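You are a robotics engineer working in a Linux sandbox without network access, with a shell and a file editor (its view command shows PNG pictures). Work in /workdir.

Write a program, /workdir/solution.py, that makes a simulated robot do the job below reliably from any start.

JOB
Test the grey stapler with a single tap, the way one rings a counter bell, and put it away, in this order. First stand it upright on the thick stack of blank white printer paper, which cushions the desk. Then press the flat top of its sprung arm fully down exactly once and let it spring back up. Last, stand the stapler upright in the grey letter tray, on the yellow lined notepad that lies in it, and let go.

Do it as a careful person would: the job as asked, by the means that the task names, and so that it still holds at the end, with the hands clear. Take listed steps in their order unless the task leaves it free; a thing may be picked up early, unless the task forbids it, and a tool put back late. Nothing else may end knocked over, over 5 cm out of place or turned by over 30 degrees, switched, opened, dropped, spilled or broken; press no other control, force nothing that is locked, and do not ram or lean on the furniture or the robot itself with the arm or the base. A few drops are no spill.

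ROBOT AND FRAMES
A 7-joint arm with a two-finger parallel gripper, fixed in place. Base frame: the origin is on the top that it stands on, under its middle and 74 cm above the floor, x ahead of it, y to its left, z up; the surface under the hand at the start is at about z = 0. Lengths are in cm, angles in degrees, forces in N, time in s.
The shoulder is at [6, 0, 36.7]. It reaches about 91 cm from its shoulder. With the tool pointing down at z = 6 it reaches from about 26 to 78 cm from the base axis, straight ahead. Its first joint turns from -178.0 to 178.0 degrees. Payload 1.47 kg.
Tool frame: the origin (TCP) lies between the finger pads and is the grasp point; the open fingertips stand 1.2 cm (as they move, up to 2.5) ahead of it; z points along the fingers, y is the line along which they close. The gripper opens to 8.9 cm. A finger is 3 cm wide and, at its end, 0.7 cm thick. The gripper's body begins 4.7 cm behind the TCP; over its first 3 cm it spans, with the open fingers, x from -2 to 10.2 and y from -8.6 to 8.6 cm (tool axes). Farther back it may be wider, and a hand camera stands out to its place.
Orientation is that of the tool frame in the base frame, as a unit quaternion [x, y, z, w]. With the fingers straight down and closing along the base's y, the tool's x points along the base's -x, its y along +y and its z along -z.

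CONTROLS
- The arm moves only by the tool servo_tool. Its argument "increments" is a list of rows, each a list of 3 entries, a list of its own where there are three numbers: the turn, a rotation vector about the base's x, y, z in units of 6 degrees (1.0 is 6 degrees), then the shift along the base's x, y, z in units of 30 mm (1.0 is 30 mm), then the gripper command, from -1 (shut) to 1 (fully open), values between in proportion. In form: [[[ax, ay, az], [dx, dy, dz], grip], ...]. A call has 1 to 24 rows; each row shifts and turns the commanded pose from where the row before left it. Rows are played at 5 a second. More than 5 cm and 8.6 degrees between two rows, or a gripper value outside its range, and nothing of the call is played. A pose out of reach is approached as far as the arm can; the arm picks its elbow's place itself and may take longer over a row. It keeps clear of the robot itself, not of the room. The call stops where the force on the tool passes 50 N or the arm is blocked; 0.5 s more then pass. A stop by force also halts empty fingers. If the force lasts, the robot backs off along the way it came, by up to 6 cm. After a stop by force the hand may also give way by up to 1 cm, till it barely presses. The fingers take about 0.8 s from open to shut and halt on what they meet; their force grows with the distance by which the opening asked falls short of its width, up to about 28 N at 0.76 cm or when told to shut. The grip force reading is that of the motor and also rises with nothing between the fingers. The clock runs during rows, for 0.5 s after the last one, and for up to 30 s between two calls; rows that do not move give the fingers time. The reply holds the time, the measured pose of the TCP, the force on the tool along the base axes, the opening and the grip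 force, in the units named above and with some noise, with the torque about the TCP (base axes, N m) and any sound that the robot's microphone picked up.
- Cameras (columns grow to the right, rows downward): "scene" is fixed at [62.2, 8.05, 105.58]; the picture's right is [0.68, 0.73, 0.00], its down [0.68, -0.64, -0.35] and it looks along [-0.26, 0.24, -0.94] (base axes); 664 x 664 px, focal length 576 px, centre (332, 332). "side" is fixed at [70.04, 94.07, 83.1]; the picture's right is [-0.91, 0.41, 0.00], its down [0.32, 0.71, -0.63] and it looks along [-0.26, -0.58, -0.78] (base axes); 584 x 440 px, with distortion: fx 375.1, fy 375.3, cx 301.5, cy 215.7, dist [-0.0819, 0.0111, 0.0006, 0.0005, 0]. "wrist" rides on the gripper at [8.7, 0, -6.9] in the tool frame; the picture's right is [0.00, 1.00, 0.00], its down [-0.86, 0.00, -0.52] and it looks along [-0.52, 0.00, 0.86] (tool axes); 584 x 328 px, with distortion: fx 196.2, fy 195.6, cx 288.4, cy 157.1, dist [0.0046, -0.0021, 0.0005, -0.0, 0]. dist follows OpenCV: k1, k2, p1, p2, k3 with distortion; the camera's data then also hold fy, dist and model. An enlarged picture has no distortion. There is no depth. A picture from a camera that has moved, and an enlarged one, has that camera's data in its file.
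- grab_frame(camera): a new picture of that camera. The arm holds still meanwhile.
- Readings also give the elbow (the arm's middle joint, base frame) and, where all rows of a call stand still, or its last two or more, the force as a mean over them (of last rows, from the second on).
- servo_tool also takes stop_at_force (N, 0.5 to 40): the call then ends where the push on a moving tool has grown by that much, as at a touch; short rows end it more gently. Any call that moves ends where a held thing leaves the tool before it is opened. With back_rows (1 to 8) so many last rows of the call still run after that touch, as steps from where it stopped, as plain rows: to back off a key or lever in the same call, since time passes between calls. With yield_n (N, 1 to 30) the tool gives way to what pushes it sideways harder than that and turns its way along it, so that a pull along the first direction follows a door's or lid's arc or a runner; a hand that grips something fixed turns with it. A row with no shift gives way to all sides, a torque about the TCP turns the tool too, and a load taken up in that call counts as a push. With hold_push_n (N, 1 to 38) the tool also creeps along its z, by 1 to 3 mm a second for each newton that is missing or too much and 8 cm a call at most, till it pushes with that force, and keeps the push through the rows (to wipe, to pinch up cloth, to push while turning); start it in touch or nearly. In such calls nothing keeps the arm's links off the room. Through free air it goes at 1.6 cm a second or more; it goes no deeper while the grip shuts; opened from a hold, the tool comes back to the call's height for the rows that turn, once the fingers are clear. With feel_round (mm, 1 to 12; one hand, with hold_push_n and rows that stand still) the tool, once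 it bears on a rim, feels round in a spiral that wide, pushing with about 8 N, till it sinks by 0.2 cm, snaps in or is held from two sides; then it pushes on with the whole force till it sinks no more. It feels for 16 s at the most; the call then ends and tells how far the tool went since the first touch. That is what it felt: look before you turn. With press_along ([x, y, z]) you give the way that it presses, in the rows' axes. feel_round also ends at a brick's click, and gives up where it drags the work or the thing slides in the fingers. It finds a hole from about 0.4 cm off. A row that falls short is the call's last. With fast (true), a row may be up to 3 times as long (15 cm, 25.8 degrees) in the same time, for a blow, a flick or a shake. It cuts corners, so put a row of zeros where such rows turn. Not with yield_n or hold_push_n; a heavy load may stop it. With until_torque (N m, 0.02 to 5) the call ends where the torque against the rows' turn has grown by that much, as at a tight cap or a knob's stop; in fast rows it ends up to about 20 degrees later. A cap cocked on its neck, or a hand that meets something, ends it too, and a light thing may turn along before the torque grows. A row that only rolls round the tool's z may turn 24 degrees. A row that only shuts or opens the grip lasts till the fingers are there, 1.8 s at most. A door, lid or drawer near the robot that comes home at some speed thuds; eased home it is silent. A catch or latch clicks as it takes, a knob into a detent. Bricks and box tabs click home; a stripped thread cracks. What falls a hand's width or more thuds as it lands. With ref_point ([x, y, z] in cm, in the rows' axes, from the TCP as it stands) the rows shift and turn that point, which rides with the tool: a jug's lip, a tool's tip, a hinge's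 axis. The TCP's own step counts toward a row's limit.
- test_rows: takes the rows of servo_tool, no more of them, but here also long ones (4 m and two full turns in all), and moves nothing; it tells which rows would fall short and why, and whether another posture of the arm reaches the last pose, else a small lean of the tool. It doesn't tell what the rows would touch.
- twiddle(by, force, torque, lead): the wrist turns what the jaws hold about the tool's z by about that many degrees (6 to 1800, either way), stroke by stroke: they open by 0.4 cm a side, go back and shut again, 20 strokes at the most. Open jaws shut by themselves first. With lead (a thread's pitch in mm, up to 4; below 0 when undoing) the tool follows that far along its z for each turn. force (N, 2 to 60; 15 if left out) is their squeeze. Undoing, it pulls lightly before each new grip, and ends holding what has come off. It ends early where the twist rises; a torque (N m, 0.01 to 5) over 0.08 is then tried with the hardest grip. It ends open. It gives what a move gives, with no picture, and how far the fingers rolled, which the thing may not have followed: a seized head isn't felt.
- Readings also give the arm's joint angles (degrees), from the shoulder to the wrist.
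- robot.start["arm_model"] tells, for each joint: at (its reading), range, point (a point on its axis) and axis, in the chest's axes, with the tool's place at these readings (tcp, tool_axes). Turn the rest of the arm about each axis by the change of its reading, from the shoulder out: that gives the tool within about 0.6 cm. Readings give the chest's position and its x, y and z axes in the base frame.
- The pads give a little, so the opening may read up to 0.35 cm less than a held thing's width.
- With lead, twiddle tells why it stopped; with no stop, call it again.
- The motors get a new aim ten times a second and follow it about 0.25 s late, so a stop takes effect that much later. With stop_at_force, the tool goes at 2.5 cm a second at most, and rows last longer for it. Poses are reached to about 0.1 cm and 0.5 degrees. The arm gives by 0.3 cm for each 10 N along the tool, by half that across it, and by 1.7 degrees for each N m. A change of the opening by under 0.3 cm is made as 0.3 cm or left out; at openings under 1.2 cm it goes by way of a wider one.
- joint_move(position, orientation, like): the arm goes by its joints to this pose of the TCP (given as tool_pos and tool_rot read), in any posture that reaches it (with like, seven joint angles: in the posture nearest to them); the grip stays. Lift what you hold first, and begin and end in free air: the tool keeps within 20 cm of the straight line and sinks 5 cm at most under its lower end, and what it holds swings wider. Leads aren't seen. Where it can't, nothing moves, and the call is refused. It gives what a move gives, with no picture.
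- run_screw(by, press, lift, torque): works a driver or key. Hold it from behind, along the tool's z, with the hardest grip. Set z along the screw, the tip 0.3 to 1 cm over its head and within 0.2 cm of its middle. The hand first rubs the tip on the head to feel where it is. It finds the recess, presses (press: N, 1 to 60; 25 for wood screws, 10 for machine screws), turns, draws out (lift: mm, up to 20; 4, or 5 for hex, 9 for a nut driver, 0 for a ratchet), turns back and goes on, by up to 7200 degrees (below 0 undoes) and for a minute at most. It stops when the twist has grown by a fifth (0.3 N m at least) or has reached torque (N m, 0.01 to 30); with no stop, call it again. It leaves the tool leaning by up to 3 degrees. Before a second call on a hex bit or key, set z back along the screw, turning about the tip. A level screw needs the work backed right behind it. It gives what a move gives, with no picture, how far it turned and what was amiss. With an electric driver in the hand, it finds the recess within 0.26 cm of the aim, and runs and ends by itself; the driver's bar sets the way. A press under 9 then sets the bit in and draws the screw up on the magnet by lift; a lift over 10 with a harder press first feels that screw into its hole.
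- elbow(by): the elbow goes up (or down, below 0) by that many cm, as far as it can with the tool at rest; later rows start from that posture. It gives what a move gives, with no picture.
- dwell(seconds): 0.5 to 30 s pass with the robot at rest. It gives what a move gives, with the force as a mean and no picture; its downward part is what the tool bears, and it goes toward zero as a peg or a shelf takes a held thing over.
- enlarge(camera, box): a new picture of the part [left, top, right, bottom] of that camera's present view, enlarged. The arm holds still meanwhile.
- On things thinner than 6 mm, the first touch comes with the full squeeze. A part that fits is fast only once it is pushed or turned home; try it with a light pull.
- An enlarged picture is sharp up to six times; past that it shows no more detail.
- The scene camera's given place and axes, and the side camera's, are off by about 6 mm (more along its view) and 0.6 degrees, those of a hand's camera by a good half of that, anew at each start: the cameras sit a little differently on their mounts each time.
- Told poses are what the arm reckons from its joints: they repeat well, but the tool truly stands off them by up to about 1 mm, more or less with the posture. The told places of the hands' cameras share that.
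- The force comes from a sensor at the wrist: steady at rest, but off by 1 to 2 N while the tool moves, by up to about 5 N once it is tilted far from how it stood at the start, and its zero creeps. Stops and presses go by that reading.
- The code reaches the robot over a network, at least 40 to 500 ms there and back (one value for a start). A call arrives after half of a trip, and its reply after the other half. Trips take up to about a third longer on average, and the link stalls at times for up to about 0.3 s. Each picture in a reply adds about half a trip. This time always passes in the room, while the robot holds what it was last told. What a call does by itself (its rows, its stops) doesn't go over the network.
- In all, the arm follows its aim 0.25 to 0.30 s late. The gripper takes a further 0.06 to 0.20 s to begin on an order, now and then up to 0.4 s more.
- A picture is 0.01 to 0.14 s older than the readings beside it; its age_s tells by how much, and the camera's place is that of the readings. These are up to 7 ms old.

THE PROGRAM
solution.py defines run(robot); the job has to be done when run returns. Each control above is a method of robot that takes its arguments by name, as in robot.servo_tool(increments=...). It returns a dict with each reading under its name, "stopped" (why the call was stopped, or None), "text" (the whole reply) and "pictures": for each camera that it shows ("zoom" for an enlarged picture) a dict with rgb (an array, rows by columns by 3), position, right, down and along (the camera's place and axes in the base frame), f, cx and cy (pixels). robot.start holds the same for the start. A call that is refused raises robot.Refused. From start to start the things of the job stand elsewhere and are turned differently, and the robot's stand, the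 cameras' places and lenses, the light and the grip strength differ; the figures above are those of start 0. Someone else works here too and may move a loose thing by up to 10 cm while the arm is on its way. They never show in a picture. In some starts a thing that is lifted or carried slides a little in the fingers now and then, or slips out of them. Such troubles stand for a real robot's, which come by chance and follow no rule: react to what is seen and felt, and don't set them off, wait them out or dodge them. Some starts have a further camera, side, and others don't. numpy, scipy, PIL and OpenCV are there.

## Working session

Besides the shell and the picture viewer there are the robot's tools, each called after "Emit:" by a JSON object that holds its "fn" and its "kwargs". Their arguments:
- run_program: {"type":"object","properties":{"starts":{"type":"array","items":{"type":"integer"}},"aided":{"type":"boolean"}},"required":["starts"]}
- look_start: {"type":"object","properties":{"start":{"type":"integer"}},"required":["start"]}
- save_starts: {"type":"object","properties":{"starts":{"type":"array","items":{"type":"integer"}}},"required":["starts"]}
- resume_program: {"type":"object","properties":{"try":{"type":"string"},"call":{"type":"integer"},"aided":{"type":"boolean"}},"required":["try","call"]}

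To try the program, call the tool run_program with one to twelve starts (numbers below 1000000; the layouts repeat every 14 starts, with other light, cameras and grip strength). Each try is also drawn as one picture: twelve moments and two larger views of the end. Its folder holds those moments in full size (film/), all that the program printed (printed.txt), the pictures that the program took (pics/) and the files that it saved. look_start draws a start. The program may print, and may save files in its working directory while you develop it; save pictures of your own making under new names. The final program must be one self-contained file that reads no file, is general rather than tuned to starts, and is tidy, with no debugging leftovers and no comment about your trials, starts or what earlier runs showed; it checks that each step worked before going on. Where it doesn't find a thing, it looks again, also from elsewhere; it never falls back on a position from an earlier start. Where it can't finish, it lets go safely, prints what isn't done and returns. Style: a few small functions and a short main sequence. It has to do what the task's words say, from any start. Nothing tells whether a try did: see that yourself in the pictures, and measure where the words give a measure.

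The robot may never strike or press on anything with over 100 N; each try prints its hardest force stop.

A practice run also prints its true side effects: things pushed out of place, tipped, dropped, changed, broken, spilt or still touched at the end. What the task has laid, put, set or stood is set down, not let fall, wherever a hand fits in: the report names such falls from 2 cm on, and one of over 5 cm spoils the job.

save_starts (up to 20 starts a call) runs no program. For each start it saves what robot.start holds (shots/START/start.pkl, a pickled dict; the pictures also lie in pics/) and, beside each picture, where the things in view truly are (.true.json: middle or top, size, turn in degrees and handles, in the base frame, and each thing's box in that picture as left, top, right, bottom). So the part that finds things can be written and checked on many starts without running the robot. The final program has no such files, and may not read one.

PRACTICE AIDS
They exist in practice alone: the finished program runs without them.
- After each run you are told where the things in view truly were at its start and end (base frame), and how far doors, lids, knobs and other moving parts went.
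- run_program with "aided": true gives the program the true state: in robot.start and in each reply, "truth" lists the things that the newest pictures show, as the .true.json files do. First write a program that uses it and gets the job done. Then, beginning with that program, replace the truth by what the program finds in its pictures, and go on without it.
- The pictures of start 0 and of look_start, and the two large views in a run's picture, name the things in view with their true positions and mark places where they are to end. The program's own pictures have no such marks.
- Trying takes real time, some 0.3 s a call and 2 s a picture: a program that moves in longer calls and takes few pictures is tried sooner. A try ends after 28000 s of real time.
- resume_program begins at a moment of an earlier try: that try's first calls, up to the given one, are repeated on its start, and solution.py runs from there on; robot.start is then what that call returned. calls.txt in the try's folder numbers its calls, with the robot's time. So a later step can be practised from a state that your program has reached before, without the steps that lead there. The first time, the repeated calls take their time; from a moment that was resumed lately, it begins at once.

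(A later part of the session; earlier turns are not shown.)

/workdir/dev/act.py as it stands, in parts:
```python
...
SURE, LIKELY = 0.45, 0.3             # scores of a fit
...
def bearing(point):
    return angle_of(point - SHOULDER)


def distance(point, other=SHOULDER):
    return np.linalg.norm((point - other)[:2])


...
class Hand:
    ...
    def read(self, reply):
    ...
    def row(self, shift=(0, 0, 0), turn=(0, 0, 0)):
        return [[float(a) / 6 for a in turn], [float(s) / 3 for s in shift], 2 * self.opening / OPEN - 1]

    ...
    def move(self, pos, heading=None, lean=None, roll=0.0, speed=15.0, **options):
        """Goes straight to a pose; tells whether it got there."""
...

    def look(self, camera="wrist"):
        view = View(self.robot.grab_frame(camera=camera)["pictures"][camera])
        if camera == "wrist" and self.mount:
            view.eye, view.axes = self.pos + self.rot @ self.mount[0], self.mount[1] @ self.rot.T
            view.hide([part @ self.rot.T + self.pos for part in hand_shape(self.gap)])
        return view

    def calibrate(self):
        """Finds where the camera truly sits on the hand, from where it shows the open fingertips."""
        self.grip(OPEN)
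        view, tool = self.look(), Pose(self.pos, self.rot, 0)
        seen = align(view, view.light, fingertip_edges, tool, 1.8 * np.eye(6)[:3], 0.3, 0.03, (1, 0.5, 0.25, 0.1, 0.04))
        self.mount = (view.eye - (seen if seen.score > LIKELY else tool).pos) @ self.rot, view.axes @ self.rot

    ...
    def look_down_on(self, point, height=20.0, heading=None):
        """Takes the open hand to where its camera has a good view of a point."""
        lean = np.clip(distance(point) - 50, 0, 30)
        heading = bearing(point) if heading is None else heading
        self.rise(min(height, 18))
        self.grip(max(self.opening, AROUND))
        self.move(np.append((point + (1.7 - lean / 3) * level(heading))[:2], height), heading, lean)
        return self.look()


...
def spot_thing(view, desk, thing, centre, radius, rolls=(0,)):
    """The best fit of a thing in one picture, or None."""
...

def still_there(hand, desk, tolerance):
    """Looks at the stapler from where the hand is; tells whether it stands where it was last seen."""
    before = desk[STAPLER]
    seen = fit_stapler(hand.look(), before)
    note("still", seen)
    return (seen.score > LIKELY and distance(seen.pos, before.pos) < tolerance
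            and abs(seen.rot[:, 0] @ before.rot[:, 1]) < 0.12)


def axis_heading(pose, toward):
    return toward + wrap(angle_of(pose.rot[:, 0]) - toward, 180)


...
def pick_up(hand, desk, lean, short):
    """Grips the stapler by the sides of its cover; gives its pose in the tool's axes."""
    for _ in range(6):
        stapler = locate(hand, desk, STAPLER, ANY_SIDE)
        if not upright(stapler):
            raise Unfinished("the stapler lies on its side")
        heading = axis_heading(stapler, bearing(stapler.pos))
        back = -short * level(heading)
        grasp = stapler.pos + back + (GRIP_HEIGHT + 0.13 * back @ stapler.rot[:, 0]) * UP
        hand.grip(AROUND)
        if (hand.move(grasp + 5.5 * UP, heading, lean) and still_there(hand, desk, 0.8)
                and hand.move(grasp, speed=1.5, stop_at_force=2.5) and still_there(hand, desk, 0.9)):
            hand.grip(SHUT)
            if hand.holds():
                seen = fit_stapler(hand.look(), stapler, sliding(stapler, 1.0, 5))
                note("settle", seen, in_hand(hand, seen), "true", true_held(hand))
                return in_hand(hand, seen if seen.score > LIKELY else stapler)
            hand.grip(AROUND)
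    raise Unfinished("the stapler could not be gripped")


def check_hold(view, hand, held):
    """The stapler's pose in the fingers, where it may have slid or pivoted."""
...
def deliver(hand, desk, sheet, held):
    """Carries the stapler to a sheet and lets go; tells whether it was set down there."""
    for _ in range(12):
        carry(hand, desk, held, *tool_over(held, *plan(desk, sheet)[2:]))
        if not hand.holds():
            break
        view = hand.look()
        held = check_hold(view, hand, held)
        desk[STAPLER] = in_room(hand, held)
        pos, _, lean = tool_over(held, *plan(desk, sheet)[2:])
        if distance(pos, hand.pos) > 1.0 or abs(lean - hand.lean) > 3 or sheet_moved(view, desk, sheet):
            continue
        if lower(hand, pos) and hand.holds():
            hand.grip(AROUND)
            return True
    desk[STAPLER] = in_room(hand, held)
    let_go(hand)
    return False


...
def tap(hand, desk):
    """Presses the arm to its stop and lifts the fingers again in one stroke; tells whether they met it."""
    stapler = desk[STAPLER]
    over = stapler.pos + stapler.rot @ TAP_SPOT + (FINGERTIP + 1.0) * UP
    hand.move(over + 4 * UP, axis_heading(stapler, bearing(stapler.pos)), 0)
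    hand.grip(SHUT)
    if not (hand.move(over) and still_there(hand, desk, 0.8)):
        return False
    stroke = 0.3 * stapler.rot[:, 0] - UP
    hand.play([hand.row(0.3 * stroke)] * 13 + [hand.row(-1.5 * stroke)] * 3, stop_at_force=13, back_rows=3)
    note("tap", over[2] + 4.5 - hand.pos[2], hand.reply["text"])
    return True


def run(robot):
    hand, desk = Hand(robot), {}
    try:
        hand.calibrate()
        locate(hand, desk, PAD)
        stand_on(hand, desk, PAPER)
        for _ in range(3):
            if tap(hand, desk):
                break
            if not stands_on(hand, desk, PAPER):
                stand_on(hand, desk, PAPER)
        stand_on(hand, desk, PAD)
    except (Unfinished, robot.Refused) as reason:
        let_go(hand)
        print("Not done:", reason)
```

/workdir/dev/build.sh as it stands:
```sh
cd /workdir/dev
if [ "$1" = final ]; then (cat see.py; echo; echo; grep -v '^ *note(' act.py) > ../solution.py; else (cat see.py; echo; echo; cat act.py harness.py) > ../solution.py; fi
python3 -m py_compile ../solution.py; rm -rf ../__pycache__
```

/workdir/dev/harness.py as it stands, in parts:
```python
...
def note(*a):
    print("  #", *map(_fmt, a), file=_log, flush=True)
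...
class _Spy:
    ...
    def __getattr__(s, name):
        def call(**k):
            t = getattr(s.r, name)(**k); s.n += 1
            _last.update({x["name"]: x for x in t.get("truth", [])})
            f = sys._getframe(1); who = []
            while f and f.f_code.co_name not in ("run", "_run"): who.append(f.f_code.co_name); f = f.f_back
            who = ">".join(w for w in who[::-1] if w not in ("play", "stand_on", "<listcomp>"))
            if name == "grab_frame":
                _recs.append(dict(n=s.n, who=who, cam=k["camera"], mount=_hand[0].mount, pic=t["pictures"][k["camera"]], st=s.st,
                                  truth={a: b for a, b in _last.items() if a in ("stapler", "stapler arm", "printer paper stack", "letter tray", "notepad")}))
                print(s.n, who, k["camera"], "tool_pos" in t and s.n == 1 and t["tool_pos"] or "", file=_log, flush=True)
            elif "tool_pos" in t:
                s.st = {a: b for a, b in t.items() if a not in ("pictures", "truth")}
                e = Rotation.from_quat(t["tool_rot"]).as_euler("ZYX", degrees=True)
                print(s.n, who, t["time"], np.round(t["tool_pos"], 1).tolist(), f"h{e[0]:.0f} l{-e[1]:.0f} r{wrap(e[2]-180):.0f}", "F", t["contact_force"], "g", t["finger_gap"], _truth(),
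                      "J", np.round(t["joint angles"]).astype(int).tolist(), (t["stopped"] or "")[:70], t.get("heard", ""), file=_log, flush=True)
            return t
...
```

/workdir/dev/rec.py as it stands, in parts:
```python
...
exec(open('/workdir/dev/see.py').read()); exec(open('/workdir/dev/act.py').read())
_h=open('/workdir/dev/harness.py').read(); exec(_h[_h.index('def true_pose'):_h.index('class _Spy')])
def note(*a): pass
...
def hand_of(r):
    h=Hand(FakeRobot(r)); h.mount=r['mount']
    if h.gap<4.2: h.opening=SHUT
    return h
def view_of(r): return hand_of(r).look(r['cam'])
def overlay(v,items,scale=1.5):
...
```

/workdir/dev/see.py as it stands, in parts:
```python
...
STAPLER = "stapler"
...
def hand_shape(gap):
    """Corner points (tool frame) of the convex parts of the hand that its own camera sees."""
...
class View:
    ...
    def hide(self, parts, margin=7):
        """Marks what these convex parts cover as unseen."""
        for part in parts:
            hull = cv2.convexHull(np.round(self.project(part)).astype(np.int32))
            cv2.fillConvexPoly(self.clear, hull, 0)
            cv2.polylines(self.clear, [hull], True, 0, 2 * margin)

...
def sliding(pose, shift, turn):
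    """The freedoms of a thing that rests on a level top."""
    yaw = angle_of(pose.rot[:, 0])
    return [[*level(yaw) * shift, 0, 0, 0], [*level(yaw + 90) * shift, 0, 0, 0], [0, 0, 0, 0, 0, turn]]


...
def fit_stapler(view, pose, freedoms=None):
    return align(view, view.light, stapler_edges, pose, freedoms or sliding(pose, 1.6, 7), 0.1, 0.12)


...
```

View /tmp/m.png

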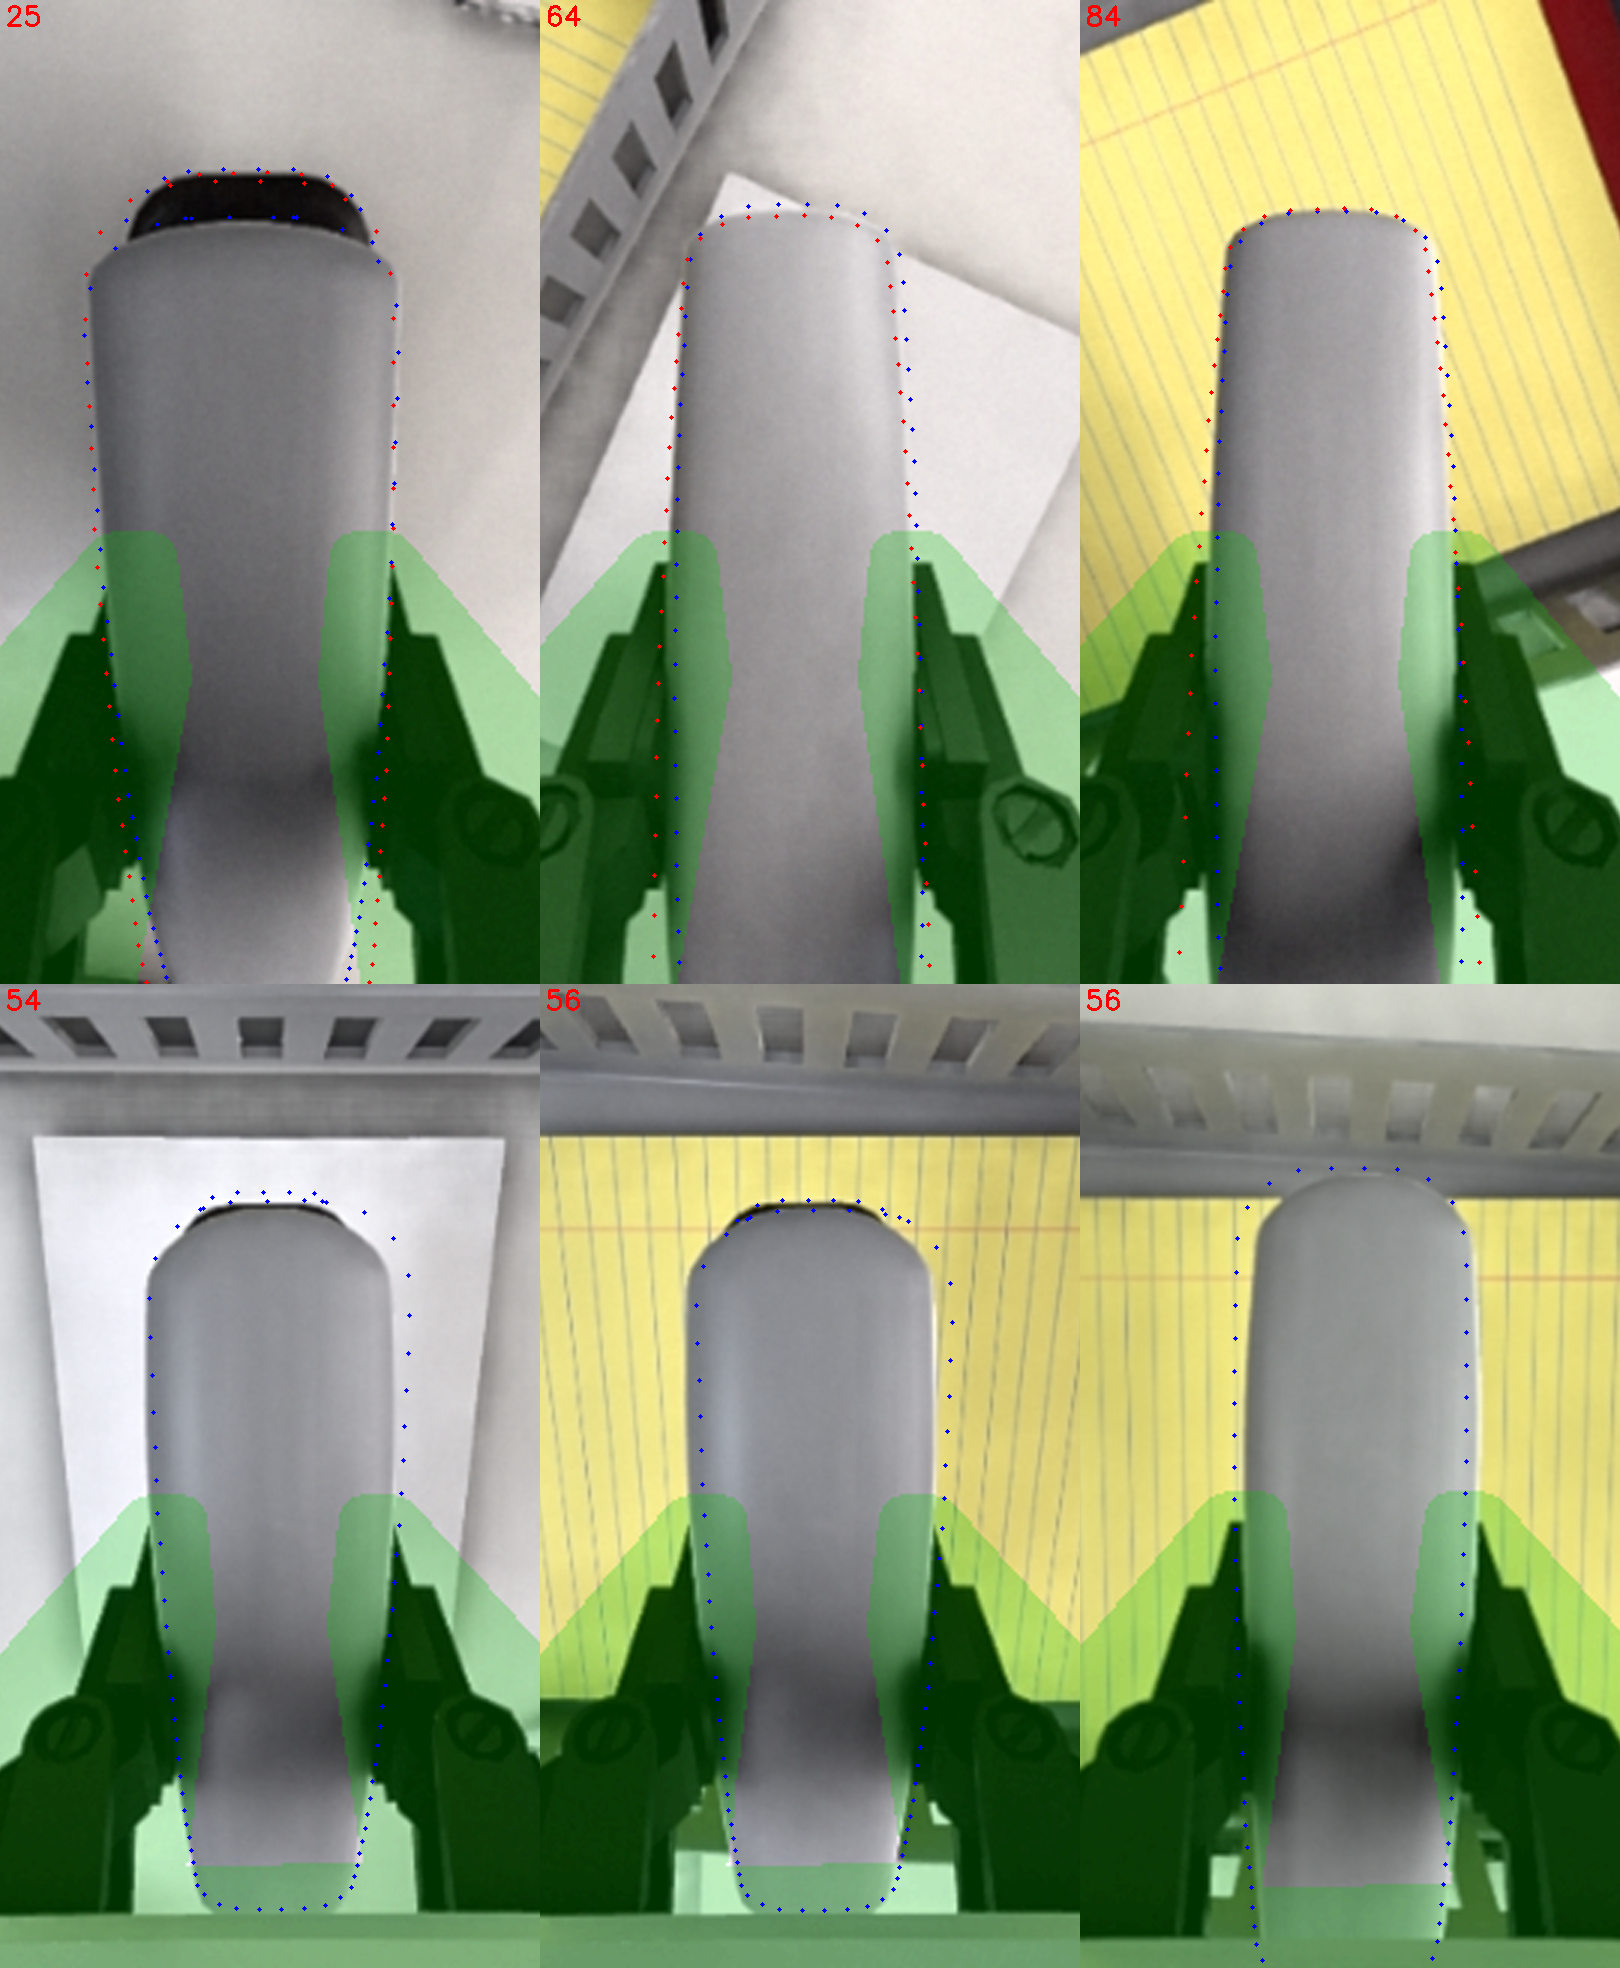

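```bash
cd /workdir/dev; python3 - <<'E'
s=open('act.py').read()
s=s.replace('''    def look(self, camera="wrist"):''','''    def straighten(self):
        """Brings an elbow that has swung to the side back over the arm, where all joints have room."""
        joints = self.reply["joint angles"]
        if abs(joints[2]) > 40:
            self.read(self.robot.elbow(by=30))
            like = [float(bearing(self.pos)), 10, 0, joints[3], 0, 50, float(bearing(self.pos) - self.heading)]
            try:
                self.read(self.robot.joint_move(position=self.reply["tool_pos"], orientation=self.reply["tool_rot"], like=like))
            except self.robot.Refused:
                pass

    def look(self, camera="wrist", fingers=True):''')
s=s.replace("for part in hand_shape(self.gap)])","for part in hand_shape(self.gap)[:5 if fingers else 1]])")
s=s.replace('''height), heading, lean)
        return self.look()''','''height), heading, lean)
        self.straighten()
        return self.look()''')
s=s.replace('''        hand.calibrate()
''','''        hand.calibrate()
        hand.move(hand.pos, bearing(hand.pos), 0)
        hand.straighten()
''')
a=s.index('def still_there'); b=s.index('def axis_heading')
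s=s[:a]+'''def still_there(hand, desk):
    """Looks at the stapler from where the hand is; tells whether it stands where it was last seen."""
    view, before = hand.look(), desk[STAPLER]
    same = fit_stapler(view, before, sliding(before, 0.45, 4))
    other = spot_thing(view, desk, STAPLER, before.pos, 11)
    note("still", same)
    if other and other.score > same.score + 0.1 and distance(other.pos, same.pos) > 0.7:
        desk[STAPLER] = other
        return False
    return same.score > LIKELY


'''+s[b:]
s=s.replace("still_there(hand, desk, 0.8)","still_there(hand, desk)").replace("still_there(hand, desk, 0.9)","still_there(hand, desk)")
s=s.replace("fit_stapler(hand.look(), stapler, sliding","fit_stapler(hand.look(fingers=False), stapler, sliding")
s=s.replace('''        view = hand.look()
        held = check_hold(view, hand, held)''','''        view = hand.look(fingers=False)
        held = check_hold(view, hand, held)
        view.hide([part @ hand.rot.T + hand.pos for part in hand_shape(hand.gap)])''')
s=s.replace('''hand.reply["text"])''','''hand.reply.get("heard"), list(hand.reply))''')
open('act.py','w').write(s)
s=open('harness.py').read()
s=s.replace(''' "tool_pos" in t and s.n == 1 and t["tool_pos"] or "",''','')
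open('harness.py','w').write(s)
s=open('rec.py').read()
s=s.replace("def view_of(r): return hand_of(r).look(r['cam'])","def view_of(r,**k): return hand_of(r).look(r['cam'],**k)")
open('rec.py','w').write(s)
E
sh build.sh
cat > sm.py <<'E'
import sys,re,glob
for d in sorted(glob.glob('/workdir/runs/%s*/log.txt'%sys.argv[1])):
    L=open(d).read().split('\n'); print('==',d.split('/')[-2],len(L),open(d.replace('log','printed')).read().strip()[-80:])
    J=[list(map(int,re.search(r'J \[([^]]*)\]',l).group(1).split(','))) for l in L if ' J [' in l]
    print('  |j3|max',max(abs(j[2]) for j in J[4:]),'j6',min(j[5] for j in J),'j7',max(abs(j[6]) for j in J[4:]))
    f=lambda p:[l.split()[-1][:-1] if l.endswith('>') else '-' for l in L if l.startswith('  # '+p)]
    print('  still',*f('still'),'| sheet',*f('sheet'),'| tap',[l[8:20] for l in L if l.startswith('  # tap')])
    for k,l in enumerate(L):
        if l.startswith('  # hold'):
            P=re.findall(r'<\[([^]]*)\] \[([^]]*)\] ([-0-9.]*)>',l)
            v=[(float(a.split(',')[0]),float(a.split(',')[2]),int(b.split(',')[1]),c) for a,b,c in P]
            if len(v)<3 or abs(v[0][1]-v[2][1])>.45 or abs(v[0][2]-v[2][2])>3 or float(v[1][3])>float(v[0][3])+.05: print('  hold',L[k-1].split()[0],*v)
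        elif ' J [' in l and ('let_go' in l or 'stopped' in l or 'thud' in l or 'Traceback' in l):
            print('  ',re.sub(r' J \[[^]]*\]| [PN]\[[^]]*\]| in row.*?asked?| F \[[^]]*\]','',l).replace(', ',',')[:150])
        elif 'Error' in l: print(l)
E
```

```text
(no output)
```

Emit:
{"fn": "run_program", "kwargs": {"starts": [2,3,5,6,7], "aided": true}}

```text
start 2: the program ran to its end; ended at 131 s after 87 calls; force stops 0; side effects: none; picture: runs/012_start2/film.png
truly, at the start (base frame, cm): stapler middle [43.5, 43.0, 1.6], turned -27.0 degrees; printer paper stack middle [36.9, 22.1, 0.6], turned -35.0 degrees; stapler arm middle [43.7, 42.9, 4.1], turned to -0.0 degrees (shut 0.0, open 9.0); letter tray top [63.6, 49.5, 0.4], turned -135.0 degrees; note sheet middle [43.9, 1.2, 0.9], its own corners [[35.1, -5.2, 0.3], [48.0, -8.9, 1.2], [52.7, 7.6, 1.2], [39.8, 11.3, 0.1]], 100% lying open; booklet middle [44.2, 2.8, 0.7], its own corners [[35.0, -5.8, 0.3], [35.7, -6.1, 0.5], [40.5, 14.4, 0.0], [39.8, 14.6, 0.0]], 52% lying open; letter f key middle [51.2, 2.1, 0.8], slid to -0.0 (shut 0.0, open 0.1); letter t key middle [51.7, -0.2, 0.9], slid to -0.0 (shut 0.0, open 0.1); letter d key middle [52.4, 3.5, 0.8], slid to -0.0 (shut 0.0, open 0.1); letter y key middle [50.5, -1.7, 0.9], slid to -0.0 (shut 0.0, open 0.1); letter r key middle [52.9, 1.2, 0.9], slid to -0.0 (shut 0.0, open 0.1); letter e key middle [54.2, 2.7, 0.9], slid to -0.0 (shut 0.0, open 0.1); letter s key middle [53.6, 5.0, 0.8], slid to -0.0 (shut 0.0, open 0.1); number six key middle [52.6, -2.2, 1.0], slid to -0.0 (shut 0.0, open 0.1); number five key middle [53.8, -0.7, 1.0], slid to -0.0 (shut 0.0, open 0.1); letter z key middle [52.8, 6.9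, 0.7], slid to -0.0 (shut 0.0, open 0.1)
truly, at the end (base frame, cm): stapler middle [62.5, 51.1, 2.8], turned 49.0 degrees; printer paper stack middle [36.9, 22.1, 0.6], turned -35.0 degrees; stapler arm middle [62.6, 51.2, 5.3], turned to -0.0 degrees (shut 0.0, open 9.0); letter tray top [63.6, 49.5, 0.4], turned -135.0 degrees; letter tray middle [63.6, 49.5, 3.3], turned -135.0 degrees; notepad middle [62.9, 50.2, 0.8], turned -132.0 degrees; calculator middle [89.4, 51.3, 1.0], turned -127.0 degrees; control key middle [53.9, 11.3, 0.6], slid to -0.0 (shut 0.0, open 0.1); sticky notes middle [91.9, 37.5, 0.5], turned -140.0 degrees; function key middle [52.5, 9.6, 0.6], slid to -0.0 (shut 0.0, open 0.1); left shift key middle [54.7, 9.3, 0.7], slid to -0.0 (shut 0.0, open 0.1); caps lock key middle [56.5, 8.5, 0.8], slid to -0.0 (shut 0.0, open 0.1); tab key middle [58.1, 7.4, 0.9], slid to -0.0 (shut 0.0, open 0.1); letter z key middle [52.8, 6.9, 0.7], slid to -0.0 (shut 0.0, open 0.1); grave key middle [59.9, 6.6, 1.0], slid to -0.0 (shut 0.0, open 0.1); letter a key middle [54.8, 6.5, 0.8], slid to -0.0 (shut 0.0, open 0.1)
truly, parts that move: stapler arm turns from 0 (shut) to 9 (open) degrees: -0 at the start, -0 to -0 on the way, -0 at the end; letter f key slides from 0 (shut) to 1 (open) mm: -0 at the start, -0 to -0 on the way, -0 at the end; letter t key slides from 0 (shut) to 1 (open) mm: -0 at the start, -0 to -0 on the way, -0 at the end; letter d key slides from 0 (shut) to 1 (open) mm: -0 at the start, -0 to -0 on the way, -0 at the end; letter y key slides from 0 (shut) to 1 (open) mm: -0 at the start, -0 to -0 on the way, -0 at the end; letter r key slides from 0 (shut) to 1 (open) mm: -0 at the start, -0 to -0 on the way, -0 at the end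; letter e key slides from 0 (shut) to 1 (open) mm: -0 at the start, -0 to -0 on the way, -0 at the end; letter s key slides from 0 (shut) to 1 (open) mm: -0 at the start, -0 to -0 on the way, -0 at the end

start 3: the program ran to its end; ended at 106 s after 68 calls; force stops 0; side effects: none; picture: runs/012_start3/film.png
truly, at the start (base frame, cm): stapler middle [29.3, 32.0, 1.6], turned 62.0 degrees; printer paper stack middle [50.1, 37.8, 0.6], turned -130.0 degrees; stapler arm middle [29.4, 32.2, 4.1], turned to -0.0 degrees (shut 0.0, open 9.0); letter tray top [67.2, 53.0, 0.4], turned -135.0 degrees; note sheet middle [47.4, 4.7, 0.9], its own corners [[38.6, -1.7, 0.3], [51.5, -5.4, 1.2], [56.3, 11.1, 1.2], [43.3, 14.8, 0.1]], 100% lying open; booklet middle [47.8, 6.3, 0.7], its own corners [[38.5, -2.3, 0.3], [39.3, -2.5, 0.5], [44.0, 17.9, 0.1], [43.3, 18.1, 0.0]], 52% lying open; letter y key middle [54.0, 1.9, 0.9], slid to -0.0 (shut 0.0, open 0.1); down arrow key middle [42.7, -2.9, 0.6], slid to -0.0 (shut 0.0, open 0.1); quote key middle [46.2, -4.6, 0.8], slid to -0.0 (shut 0.0, open 0.1); up arrow key middle [44.1, -4.1, 0.7], slid to -0.0 (shut 0.0, open 0.1); number nine key middle [52.5, -3.0, 1.0], slid to -0.0 (shut 0.0, open 0.1); number eight key middle [53.7, -1.6, 1.0], slid to -0.0 (shut 0.0, open 0.1); keyboard middle [52.7, 2.3, 0.5], turned -130.0 degrees; left bracket key middle [48.0, -5.4, 0.9], slid to -0.0 (shut 0.0, open 0.1); letter f key middle [54.7, 5.6, 0.8], slid to -0.0 (shut 0.0, open 0.1); letter t key middle [55.3, 3.3, 0.9], slid to -0.0 (shut 0.0, open 0.1)
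truly, at the end (base frame, cm): stapler middle [65.5, 53.8, 2.8], turned 48.0 degrees; printer paper stack middle [50.1, 37.8, 0.6], turned -130.0 degrees; stapler arm middle [65.6, 53.9, 5.3], turned to -0.0 degrees (shut 0.0, open 9.0); letter tray top [67.2, 53.0, 0.4], turned -135.0 degrees; letter tray middle [67.2, 53.0, 3.3], turned -135.0 degrees; notepad middle [66.5, 53.8, 0.8], turned -132.0 degrees; control key middle [57.4, 14.8, 0.6], slid to -0.0 (shut 0.0, open 0.1); calculator middle [93.0, 54.8, 1.0], turned -127.0 degrees; left shift key middle [58.3, 12.9, 0.7], slid to -0.0 (shut 0.0, open 0.1); sticky notes middle [95.5, 41.0, 0.5], turned -140.0 degrees; caps lock key middle [60.0, 12.0, 0.8], slid to -0.0 (shut 0.0, open 0.1); tab key middle [61.6, 11.0, 0.9], slid to -0.0 (shut 0.0, open 0.1); letter z key middle [56.3, 10.5, 0.7], slid to -0.0 (shut 0.0, open 0.1); grave key middle [63.4, 10.1, 1.0], slid to -0.0 (shut 0.0, open 0.1); letter a key middle [58.4, 10.0, 0.8], slid to -0.0 (shut 0.0, open 0.1); letter q key middle [60.1, 9.2, 0.9], slid to -0.0 (shut 0.0, open 0.1)
truly, parts that move: stapler arm turns from 0 (shut) to 9 (open) degrees: -0 at the start, -0 to 0.2 on the way, -0 at the end; letter y key slides from 0 (shut) to 1 (open) mm: -0 at the start, -0 to -0 on the way, -0 at the end; down arrow key slides from 0 (shut) to 1 (open) mm: -0 at the start, -0 to -0 on the way, -0 at the end; quote key slides from 0 (shut) to 1 (open) mm: -0 at the start, -0 to -0 on the way, -0 at the end; up arrow key slides from 0 (shut) to 1 (open) mm: -0 at the start, -0 to -0 on the way, -0 at the end; number nine key slides from 0 (shut) to 1 (open) mm: -0 at the start, -0 to -0 on the way, -0 at the end; number eight key slides from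 0 (shut) to 1 (open) mm: -0 at the start, -0 to -0 on the way, -0 at the end; left bracket key slides from 0 (shut) to 1 (open) mm: -0 at the start, -0 to -0 on the way, -0 at the end

start 5: the program ran to its end; ended at 99 s after 65 calls; force stops 0; side effects: none; picture: runs/012_start5/film.png
truly, at the start (base frame, cm): stapler middle [31.4, 27.2, 1.6], turned -66.0 degrees; printer paper stack middle [48.6, 34.0, 0.6], turned 131.0 degrees; stapler arm middle [31.4, 27.0, 4.1], turned to -0.0 degrees (shut 0.0, open 9.0); letter tray top [67.2, 53.0, 0.4], turned -135.0 degrees; booklet middle [47.8, 6.3, 0.7], its own corners [[38.5, -2.3, 0.3], [39.3, -2.5, 0.5], [44.0, 17.9, 0.1], [43.3, 18.1, 0.0]], 52% lying open; note sheet middle [47.4, 4.7, 0.9], its own corners [[38.6, -1.7, 0.3], [51.5, -5.4, 1.2], [56.3, 11.1, 1.2], [43.3, 14.8, 0.1]], 100% lying open; right arrow key middle [41.3, -4.5, 0.6], slid to -0.0 (shut 0.0, open 0.1); function key middle [56.1, 13.2, 0.6], slid to -0.0 (shut 0.0, open 0.1); up arrow key middle [44.1, -4.1, 0.7], slid to -0.0 (shut 0.0, open 0.1); letter f key middle [54.7, 5.6, 0.8], slid to -0.0 (shut 0.0, open 0.1); letter z key middle [56.3, 10.5, 0.7], slid to -0.0 (shut 0.0, open 0.1); letter d key middle [55.9, 7.1, 0.8], slid to -0.0 (shut 0.0, open 0.1); control key middle [57.4, 14.8, 0.6], slid to -0.0 (shut 0.0, open 0.1); right shift key middle [42.8, -5.8, 0.7], slid to -0.0 (shut 0.0, open 0.1); quote key middle [46.2, -4.6, 0.8], slid to -0.0 (shut 0.0, open 0.1); letter y key middle [54.0, 1.9, 0.9], slid to -0.0 (shut 0.0, open 0.1)
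truly, at the end (base frame, cm): stapler middle [65.6, 53.9, 2.8], turned -131.0 degrees; printer paper stack middle [48.6, 33.9, 0.6], turned 131.0 degrees; stapler arm middle [65.5, 53.8, 5.3], turned to -0.0 degrees (shut 0.0, open 9.0); letter tray top [67.2, 53.0, 0.4], turned -135.0 degrees; letter tray middle [67.2, 53.0, 3.3], turned -135.0 degrees; notepad middle [66.5, 53.8, 0.8], turned -132.0 degrees; calculator middle [93.0, 54.8, 1.0], turned -127.0 degrees; control key middle [57.4, 14.8, 0.6], slid to -0.0 (shut 0.0, open 0.1); function key middle [56.1, 13.2, 0.6], slid to -0.0 (shut 0.0, open 0.1); left shift key middle [58.3, 12.9, 0.7], slid to -0.0 (shut 0.0, open 0.1); sticky notes middle [95.5, 41.0, 0.5], turned -140.0 degrees; caps lock key middle [60.0, 12.0, 0.8], slid to -0.0 (shut 0.0, open 0.1); tab key middle [61.6, 11.0, 0.9], slid to -0.0 (shut 0.0, open 0.1); letter z key middle [56.3, 10.5, 0.7], slid to -0.0 (shut 0.0, open 0.1); grave key middle [63.4, 10.1, 1.0], slid to -0.0 (shut 0.0, open 0.1); letter a key middle [58.4, 10.0, 0.8], slid to -0.0 (shut 0.0, open 0.1)
truly, parts that move: stapler arm turns from 0 (shut) to 9 (open) degrees: -0 at the start, -0 to -0 on the way, -0 at the end; right arrow key slides from 0 (shut) to 1 (open) mm: -0 at the start, -0 to -0 on the way, -0 at the end; function key slides from 0 (shut) to 1 (open) mm: -0 at the start, -0 to -0 on the way, -0 at the end; up arrow key slides from 0 (shut) to 1 (open) mm: -0 at the start, -0 to -0 on the way, -0 at the end; letter f key slides from 0 (shut) to 1 (open) mm: -0 at the start, -0 to -0 on the way, -0 at the end; letter z key slides from 0 (shut) to 1 (open) mm: -0 at the start, -0 to -0 on the way, -0 at the end; letter d key slides from 0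 (shut) to 1 (open) mm: -0 at the start, -0 to -0 on the way, -0 at the end; control key slides from 0 (shut) to 1 (open) mm: -0 at the start, -0 to -0 on the way, -0 at the end

start 6: the program ran to its end; ended at 86 s after 69 calls; force stops 0; side effects: none; picture: runs/012_start6/film.png
truly, at the start (base frame, cm): stapler middle [25.2, 36.1, 1.6], turned -136.0 degrees; printer paper stack middle [38.9, 27.9, 0.6], turned -48.0 degrees; stapler arm middle [25.1, 36.0, 4.1], turned to -0.0 degrees (shut 0.0, open 9.0); letter tray top [63.6, 49.5, 0.4], turned -135.0 degrees; control key middle [53.9, 11.3, 0.6], slid to -0.0 (shut 0.0, open 0.1); left shift key middle [54.7, 9.3, 0.7], slid to -0.0 (shut 0.0, open 0.1); booklet middle [44.2, 2.8, 0.7], its own corners [[35.0, -5.8, 0.3], [35.7, -6.1, 0.5], [40.5, 14.4, 0.1], [39.8, 14.6, 0.0]], 52% lying open; caps lock key middle [56.5, 8.5, 0.8], slid to -0.0 (shut 0.0, open 0.1); letter a key middle [54.8, 6.5, 0.8], slid to -0.0 (shut 0.0, open 0.1); note sheet middle [43.9, 1.2, 0.9], its own corners [[35.1, -5.2, 0.3], [48.0, -8.9, 1.2], [52.7, 7.6, 1.2], [39.8, 11.3, 0.1]], 100% lying open; letter s key middle [53.6, 5.0, 0.8], slid to -0.0 (shut 0.0, open 0.1); letter d key middle [52.4, 3.5, 0.8], slid to -0.0 (shut 0.0, open 0.1); tab key middle [58.1, 7.4, 0.9], slid to -0.0 (shut 0.0, open 0.1); letter q key middle [56.6, 5.6, 0.9], slid to -0.0 (shut 0.0, open 0.1); letter w key middle [55.4, 4.2, 0.9], slid to -0.0 (shut 0.0, open 0.1); letter e key middle [54.2, 2.7, 0.9], slid to -0.0 (shut 0.0, open 0.1)
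truly, at the end (base frame, cm): stapler middle [62.2, 50.8, 2.8], turned -131.0 degrees; printer paper stack middle [38.9, 27.9, 0.6], turned -48.0 degrees; stapler arm middle [62.1, 50.6, 5.3], turned to -0.0 degrees (shut 0.0, open 9.0); letter tray top [63.6, 49.5, 0.4], turned -135.0 degrees; letter tray middle [63.6, 49.5, 3.3], turned -135.0 degrees; notepad middle [62.9, 50.2, 0.8], turned -132.0 degrees; calculator middle [89.4, 51.3, 1.0], turned -127.0 degrees; control key middle [53.9, 11.3, 0.6], slid to -0.0 (shut 0.0, open 0.1); sticky notes middle [91.9, 37.5, 0.5], turned -140.0 degrees; left shift key middle [54.7, 9.3, 0.7], slid to -0.0 (shut 0.0, open 0.1); caps lock key middle [56.5, 8.5, 0.8], slid to -0.0 (shut 0.0, open 0.1); tab key middle [58.1, 7.4, 0.9], slid to -0.0 (shut 0.0, open 0.1); grave key middle [59.9, 6.6, 1.0], slid to -0.0 (shut 0.0, open 0.1); letter a key middle [54.8, 6.5, 0.8], slid to -0.0 (shut 0.0, open 0.1); top desk pedestal drawer middle [65.2, 40.8, -23.7], slid to 0.0 (shut 0.0, open 45.5); laptop control key middle [82.0, 12.1, 4.9], slid to -0.0 (shut 0.0, open 0.1)
truly, parts that move: stapler arm turns from 0 (shut) to 9 (open) degrees: -0 at the start, -0 to -0 on the way, -0 at the end; control key slides from 0 (shut) to 1 (open) mm: -0 at the start, -0 to -0 on the way, -0 at the end; left shift key slides from 0 (shut) to 1 (open) mm: -0 at the start, -0 to -0 on the way, -0 at the end; caps lock key slides from 0 (shut) to 1 (open) mm: -0 at the start, -0 to -0 on the way, -0 at the end; letter a key slides from 0 (shut) to 1 (open) mm: -0 at the start, -0 to -0 on the way, -0 at the end; letter s key slides from 0 (shut) to 1 (open) mm: -0 at the start, -0 to -0 on the way, -0 at the end; letter d key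 slides from 0 (shut) to 1 (open) mm: -0 at the start, -0 to -0 on the way, -0 at the end; tab key slides from 0 (shut) to 1 (open) mm: -0 at the start, -0 to -0 on the way, -0 at the end

start 7: the program ran to its end; ended at 106 s after 69 calls; force stops 0; side effects: none; picture: runs/012_start7/film.png
truly, at the start (base frame, cm): stapler middle [51.5, 8.8, 1.6], turned -147.0 degrees; printer paper stack middle [53.7, -6.9, 0.6], turned 87.0 degrees; stapler arm middle [51.4, 8.7, 4.1], turned to -0.0 degrees (shut 0.0, open 9.0); letter tray top [90.0, -5.0, 0.4], turned 180.0 degrees; right arrow key middle [31.0, -27.4, 0.6], slid to -0.0 (shut 0.0, open 0.1); note sheet middle [41.9, -25.2, 0.9], its own corners [[31.1, -23.5, 0.3], [37.6, -35.3, 1.2], [52.7, -26.9, 1.2], [46.1, -15.2, 0.1]], 100% lying open; up arrow key middle [33.3, -29.1, 0.7], slid to -0.0 (shut 0.0, open 0.1); right shift key middle [31.2, -29.3, 0.7], slid to -0.0 (shut 0.0, open 0.1); booklet middle [43.2, -24.3, 0.7], its own corners [[30.6, -23.9, 0.3], [31.0, -24.6, 0.5], [48.8, -13.5, 0.0], [48.4, -12.8, 0.0]], 52% lying open; quote key middle [34.4, -30.9, 0.8], slid to -0.0 (shut 0.0, open 0.1); enter key middle [31.8, -31.2, 0.8], slid to -0.0 (shut 0.0, open 0.1); mouse back button middle [22.9, -31.6, 2.7], slid to -0.0 (shut 0.0, open 0.1); left bracket key middle [35.0, -32.8, 0.9], slid to -0.0 (shut 0.0, open 0.1); right bracket key middle [33.1, -33.0, 0.9], slid to -0.0 (shut 0.0, open 0.1); mouse forward button middle [23.2, -33.1, 2.7], slid to -0.0 (shut 0.0, open 0.1); hash key middle [31.3, -33.1, 0.9], slid to -0.0 (shut 0.0, open 0.1)
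truly, at the end (base frame, cm): stapler middle [88.3, -3.3, 2.8], turned -178.0 degrees; printer paper stack middle [53.7, -6.9, 0.6], turned 87.0 degrees; stapler arm middle [88.1, -3.3, 5.3], turned to -0.0 degrees (shut 0.0, open 9.0); letter tray top [90.0, -5.0, 0.4], turned 180.0 degrees; letter tray middle [90.0, -5.0, 3.3], turned 180.0 degrees; notepad middle [90.0, -4.0, 0.8], turned -177.0 degrees; control key middle [56.1, -25.2, 0.6], slid to -0.0 (shut 0.0, open 0.1); calculator middle [109.5, -22.0, 1.0], turned -172.0 degrees; left shift key middle [55.3, -27.1, 0.7], slid to -0.0 (shut 0.0, open 0.1); caps lock key middle [55.9, -29.0, 0.8], slid to -0.0 (shut 0.0, open 0.1); sticky notes middle [101.5, -33.5, 0.5], turned 175.0 degrees; tab key middle [56.3, -30.9, 0.9], slid to -0.0 (shut 0.0, open 0.1); letter z key middle [52.2, -27.4, 0.7], slid to -0.0 (shut 0.0, open 0.1); grave key middle [57.0, -32.7, 1.0], slid to -0.0 (shut 0.0, open 0.1); letter a key middle [53.3, -29.2, 0.8], slid to -0.0 (shut 0.0, open 0.1); letter q key middle [54.0, -31.1, 0.9], slid to -0.0 (shut 0.0, open 0.1)
truly, parts that move: stapler arm turns from 0 (shut) to 9 (open) degrees: -0 at the start, -0 to -0 on the way, -0 at the end; right arrow key slides from 0 (shut) to 1 (open) mm: -0 at the start, -0 to -0 on the way, -0 at the end; up arrow key slides from 0 (shut) to 1 (open) mm: -0 at the start, -0 to -0 on the way, -0 at the end; right shift key slides from 0 (shut) to 1 (open) mm: -0 at the start, -0 to -0 on the way, -0 at the end; quote key slides from 0 (shut) to 1 (open) mm: -0 at the start, -0 to -0 on the way, -0 at the end; enter key slides from 0 (shut) to 1 (open) mm: -0 at the start, -0 to -0 on the way, -0 at the end; mouse back button slides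 from 0 (shut) to 1 (open) mm: -0 at the start, -0 to -0 on the way, -0 at the end; left bracket key slides from 0 (shut) to 1 (open) mm: -0 at the start, -0 to -0 on the way, -0 at the end
```

```bash
cd /workdir; ls runs | tail -5; python3 dev/sm.py $(ls runs | tail -1 | cut -c1-3)
```

```text
012_start2
012_start3
012_start5
012_start6
012_start7
== 012_start2 137 
  |j3|max 22 j6 -14 j7 79
  still 0.69 0.61 0.70 0.61 0.44 0.68 0.57 | sheet 0.77 0.53 | tap ['2.2799999999']
   28 deliver>carry>move 45.4 [43.4,43.2,11.7] h-26 l0 r0 g 0.0 S[43.7,43.3,1.6] y-26 t0 arm -0.0 stopped in row 5: the held thing left the tool; the com
   29 deliver>let_go>grip 46.9 [43.4,43.2,11.7] h-26 l0 r0 g 6.0 S[43.7,43.3,1.6] y-26 t0 arm -0.0  
   30 deliver>let_go>rise>move 48.2 [43.4,43.2,18.0] h-26 l0 r0 g 6.0 S[43.7,43.3,1.6] y-26 t0 arm -0.0  
   48 deliver>lower>move 77.7 [36.7,22.2,5.4] h42 l0 r0 g 3.52 S[36.7,22.2,2.8] y42 t0 arm -0.0 stopped 
   59 tap 91.5 [34.4,20.2,12.6] h42 l-0 r0 g 0.0 S[36.7,22.2,2.8] y42 t0 arm -0.0  thud
   81 deliver>lower>move 124.5 [62.2,50.7,5.5] h49 l14 r0 g 3.52 S[62.5,51.1,2.8] y49 t0 arm -0.0 stopped 
== 012_start3 108 
  |j3|max 27 j6 13 j7 99
  still 0.69 0.60 0.46 0.64 0.53 | sheet 0.77 0.59 | tap ["2.26 thud ['"]
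   33 deliver>lower>move 50.4 [50.0,37.8,5.5] h-15 l-0 r-0 g 3.53 S[50.1,37.8,2.8] y-15 t0 arm -0.0 stopped 
   44 tap 68.2 [46.8,38.7,12.6] h-15 l0 r0 g 0.0 S[50.1,37.8,2.8] y-15 t0 arm -0.0  thud
   62 deliver>lower>move 98.7 [64.6,53.0,5.6] h48 l27 r-0 g 3.53 S[65.5,53.8,2.8] y48 t0 arm -0.0 stopped 
== 012_start5 105 
  |j3|max 11 j6 -19 j7 62
  still 0.72 0.58 0.57 0.68 0.59 | sheet 0.66 0.50 | tap ['2.4500000000']
   30 deliver>lower>move 45.5 [48.6,34.0,5.3] h42 l-0 r0 g 3.48 S[48.6,34.0,2.8] y-138 t0 arm -0.0 stopped 
   41 tap 60.9 [51.0,36.2,12.4] h42 l0 r0 g 0.0 S[48.6,33.9,2.8] y-138 t0 arm -0.0  thud
   59 deliver>lower>move 91.0 [64.8,53.1,5.3] h48 l27 r0 g 3.52 S[65.6,53.9,2.8] y-131 t0 arm -0.0 stopped 
== 012_start6 111 
  |j3|max 26 j6 -8 j7 34
  still 0.74 0.60 0.58 0.72 0.63 | sheet 0.53 0.59 | tap ['2.4399999999']
   30 deliver>lower>move 38.2 [38.8,28.0,5.4] h42 l-0 r-0 g 3.52 S[38.8,28.0,2.9] y-138 t1 arm -0.0 stopped 
   41 tap 51.6 [41.1,30.2,12.5] h42 l0 r-0 g 0.0 S[38.9,28.0,2.8] y-138 t0 arm -0.0  thud
   63 deliver>lower>move 80.9 [61.7,50.2,5.3] h48 l15 r-0 g 3.52 S[62.2,50.8,2.8] y-131 t1 arm -0.0 stopped 
== 012_start7 111 
  |j3|max 17 j6 -42 j7 12
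  still 0.70 0.58 0.61 0.70 0.61 | sheet 0.52 0.50 | tap ['2.3800000000']
   30 deliver>lower>move 47.4 [53.5,-6.9,5.4] h-2 l0 r0 g 3.52 S[53.6,-6.9,2.8] y178 t0 arm -0.0 stopped 
   41 tap 63.2 [56.6,-7.0,12.5] h-2 l-0 r-0 g 0.0 S[53.6,-6.9,2.8] y178 t0 arm -0.0  thud
   63 deliver>lower>move 99.2 [86.8,-3.3,5.3] h2 l36 r0 g 3.52 S[88.2,-3.3,2.8] y-178 t0 arm -0.0 stopped 
```

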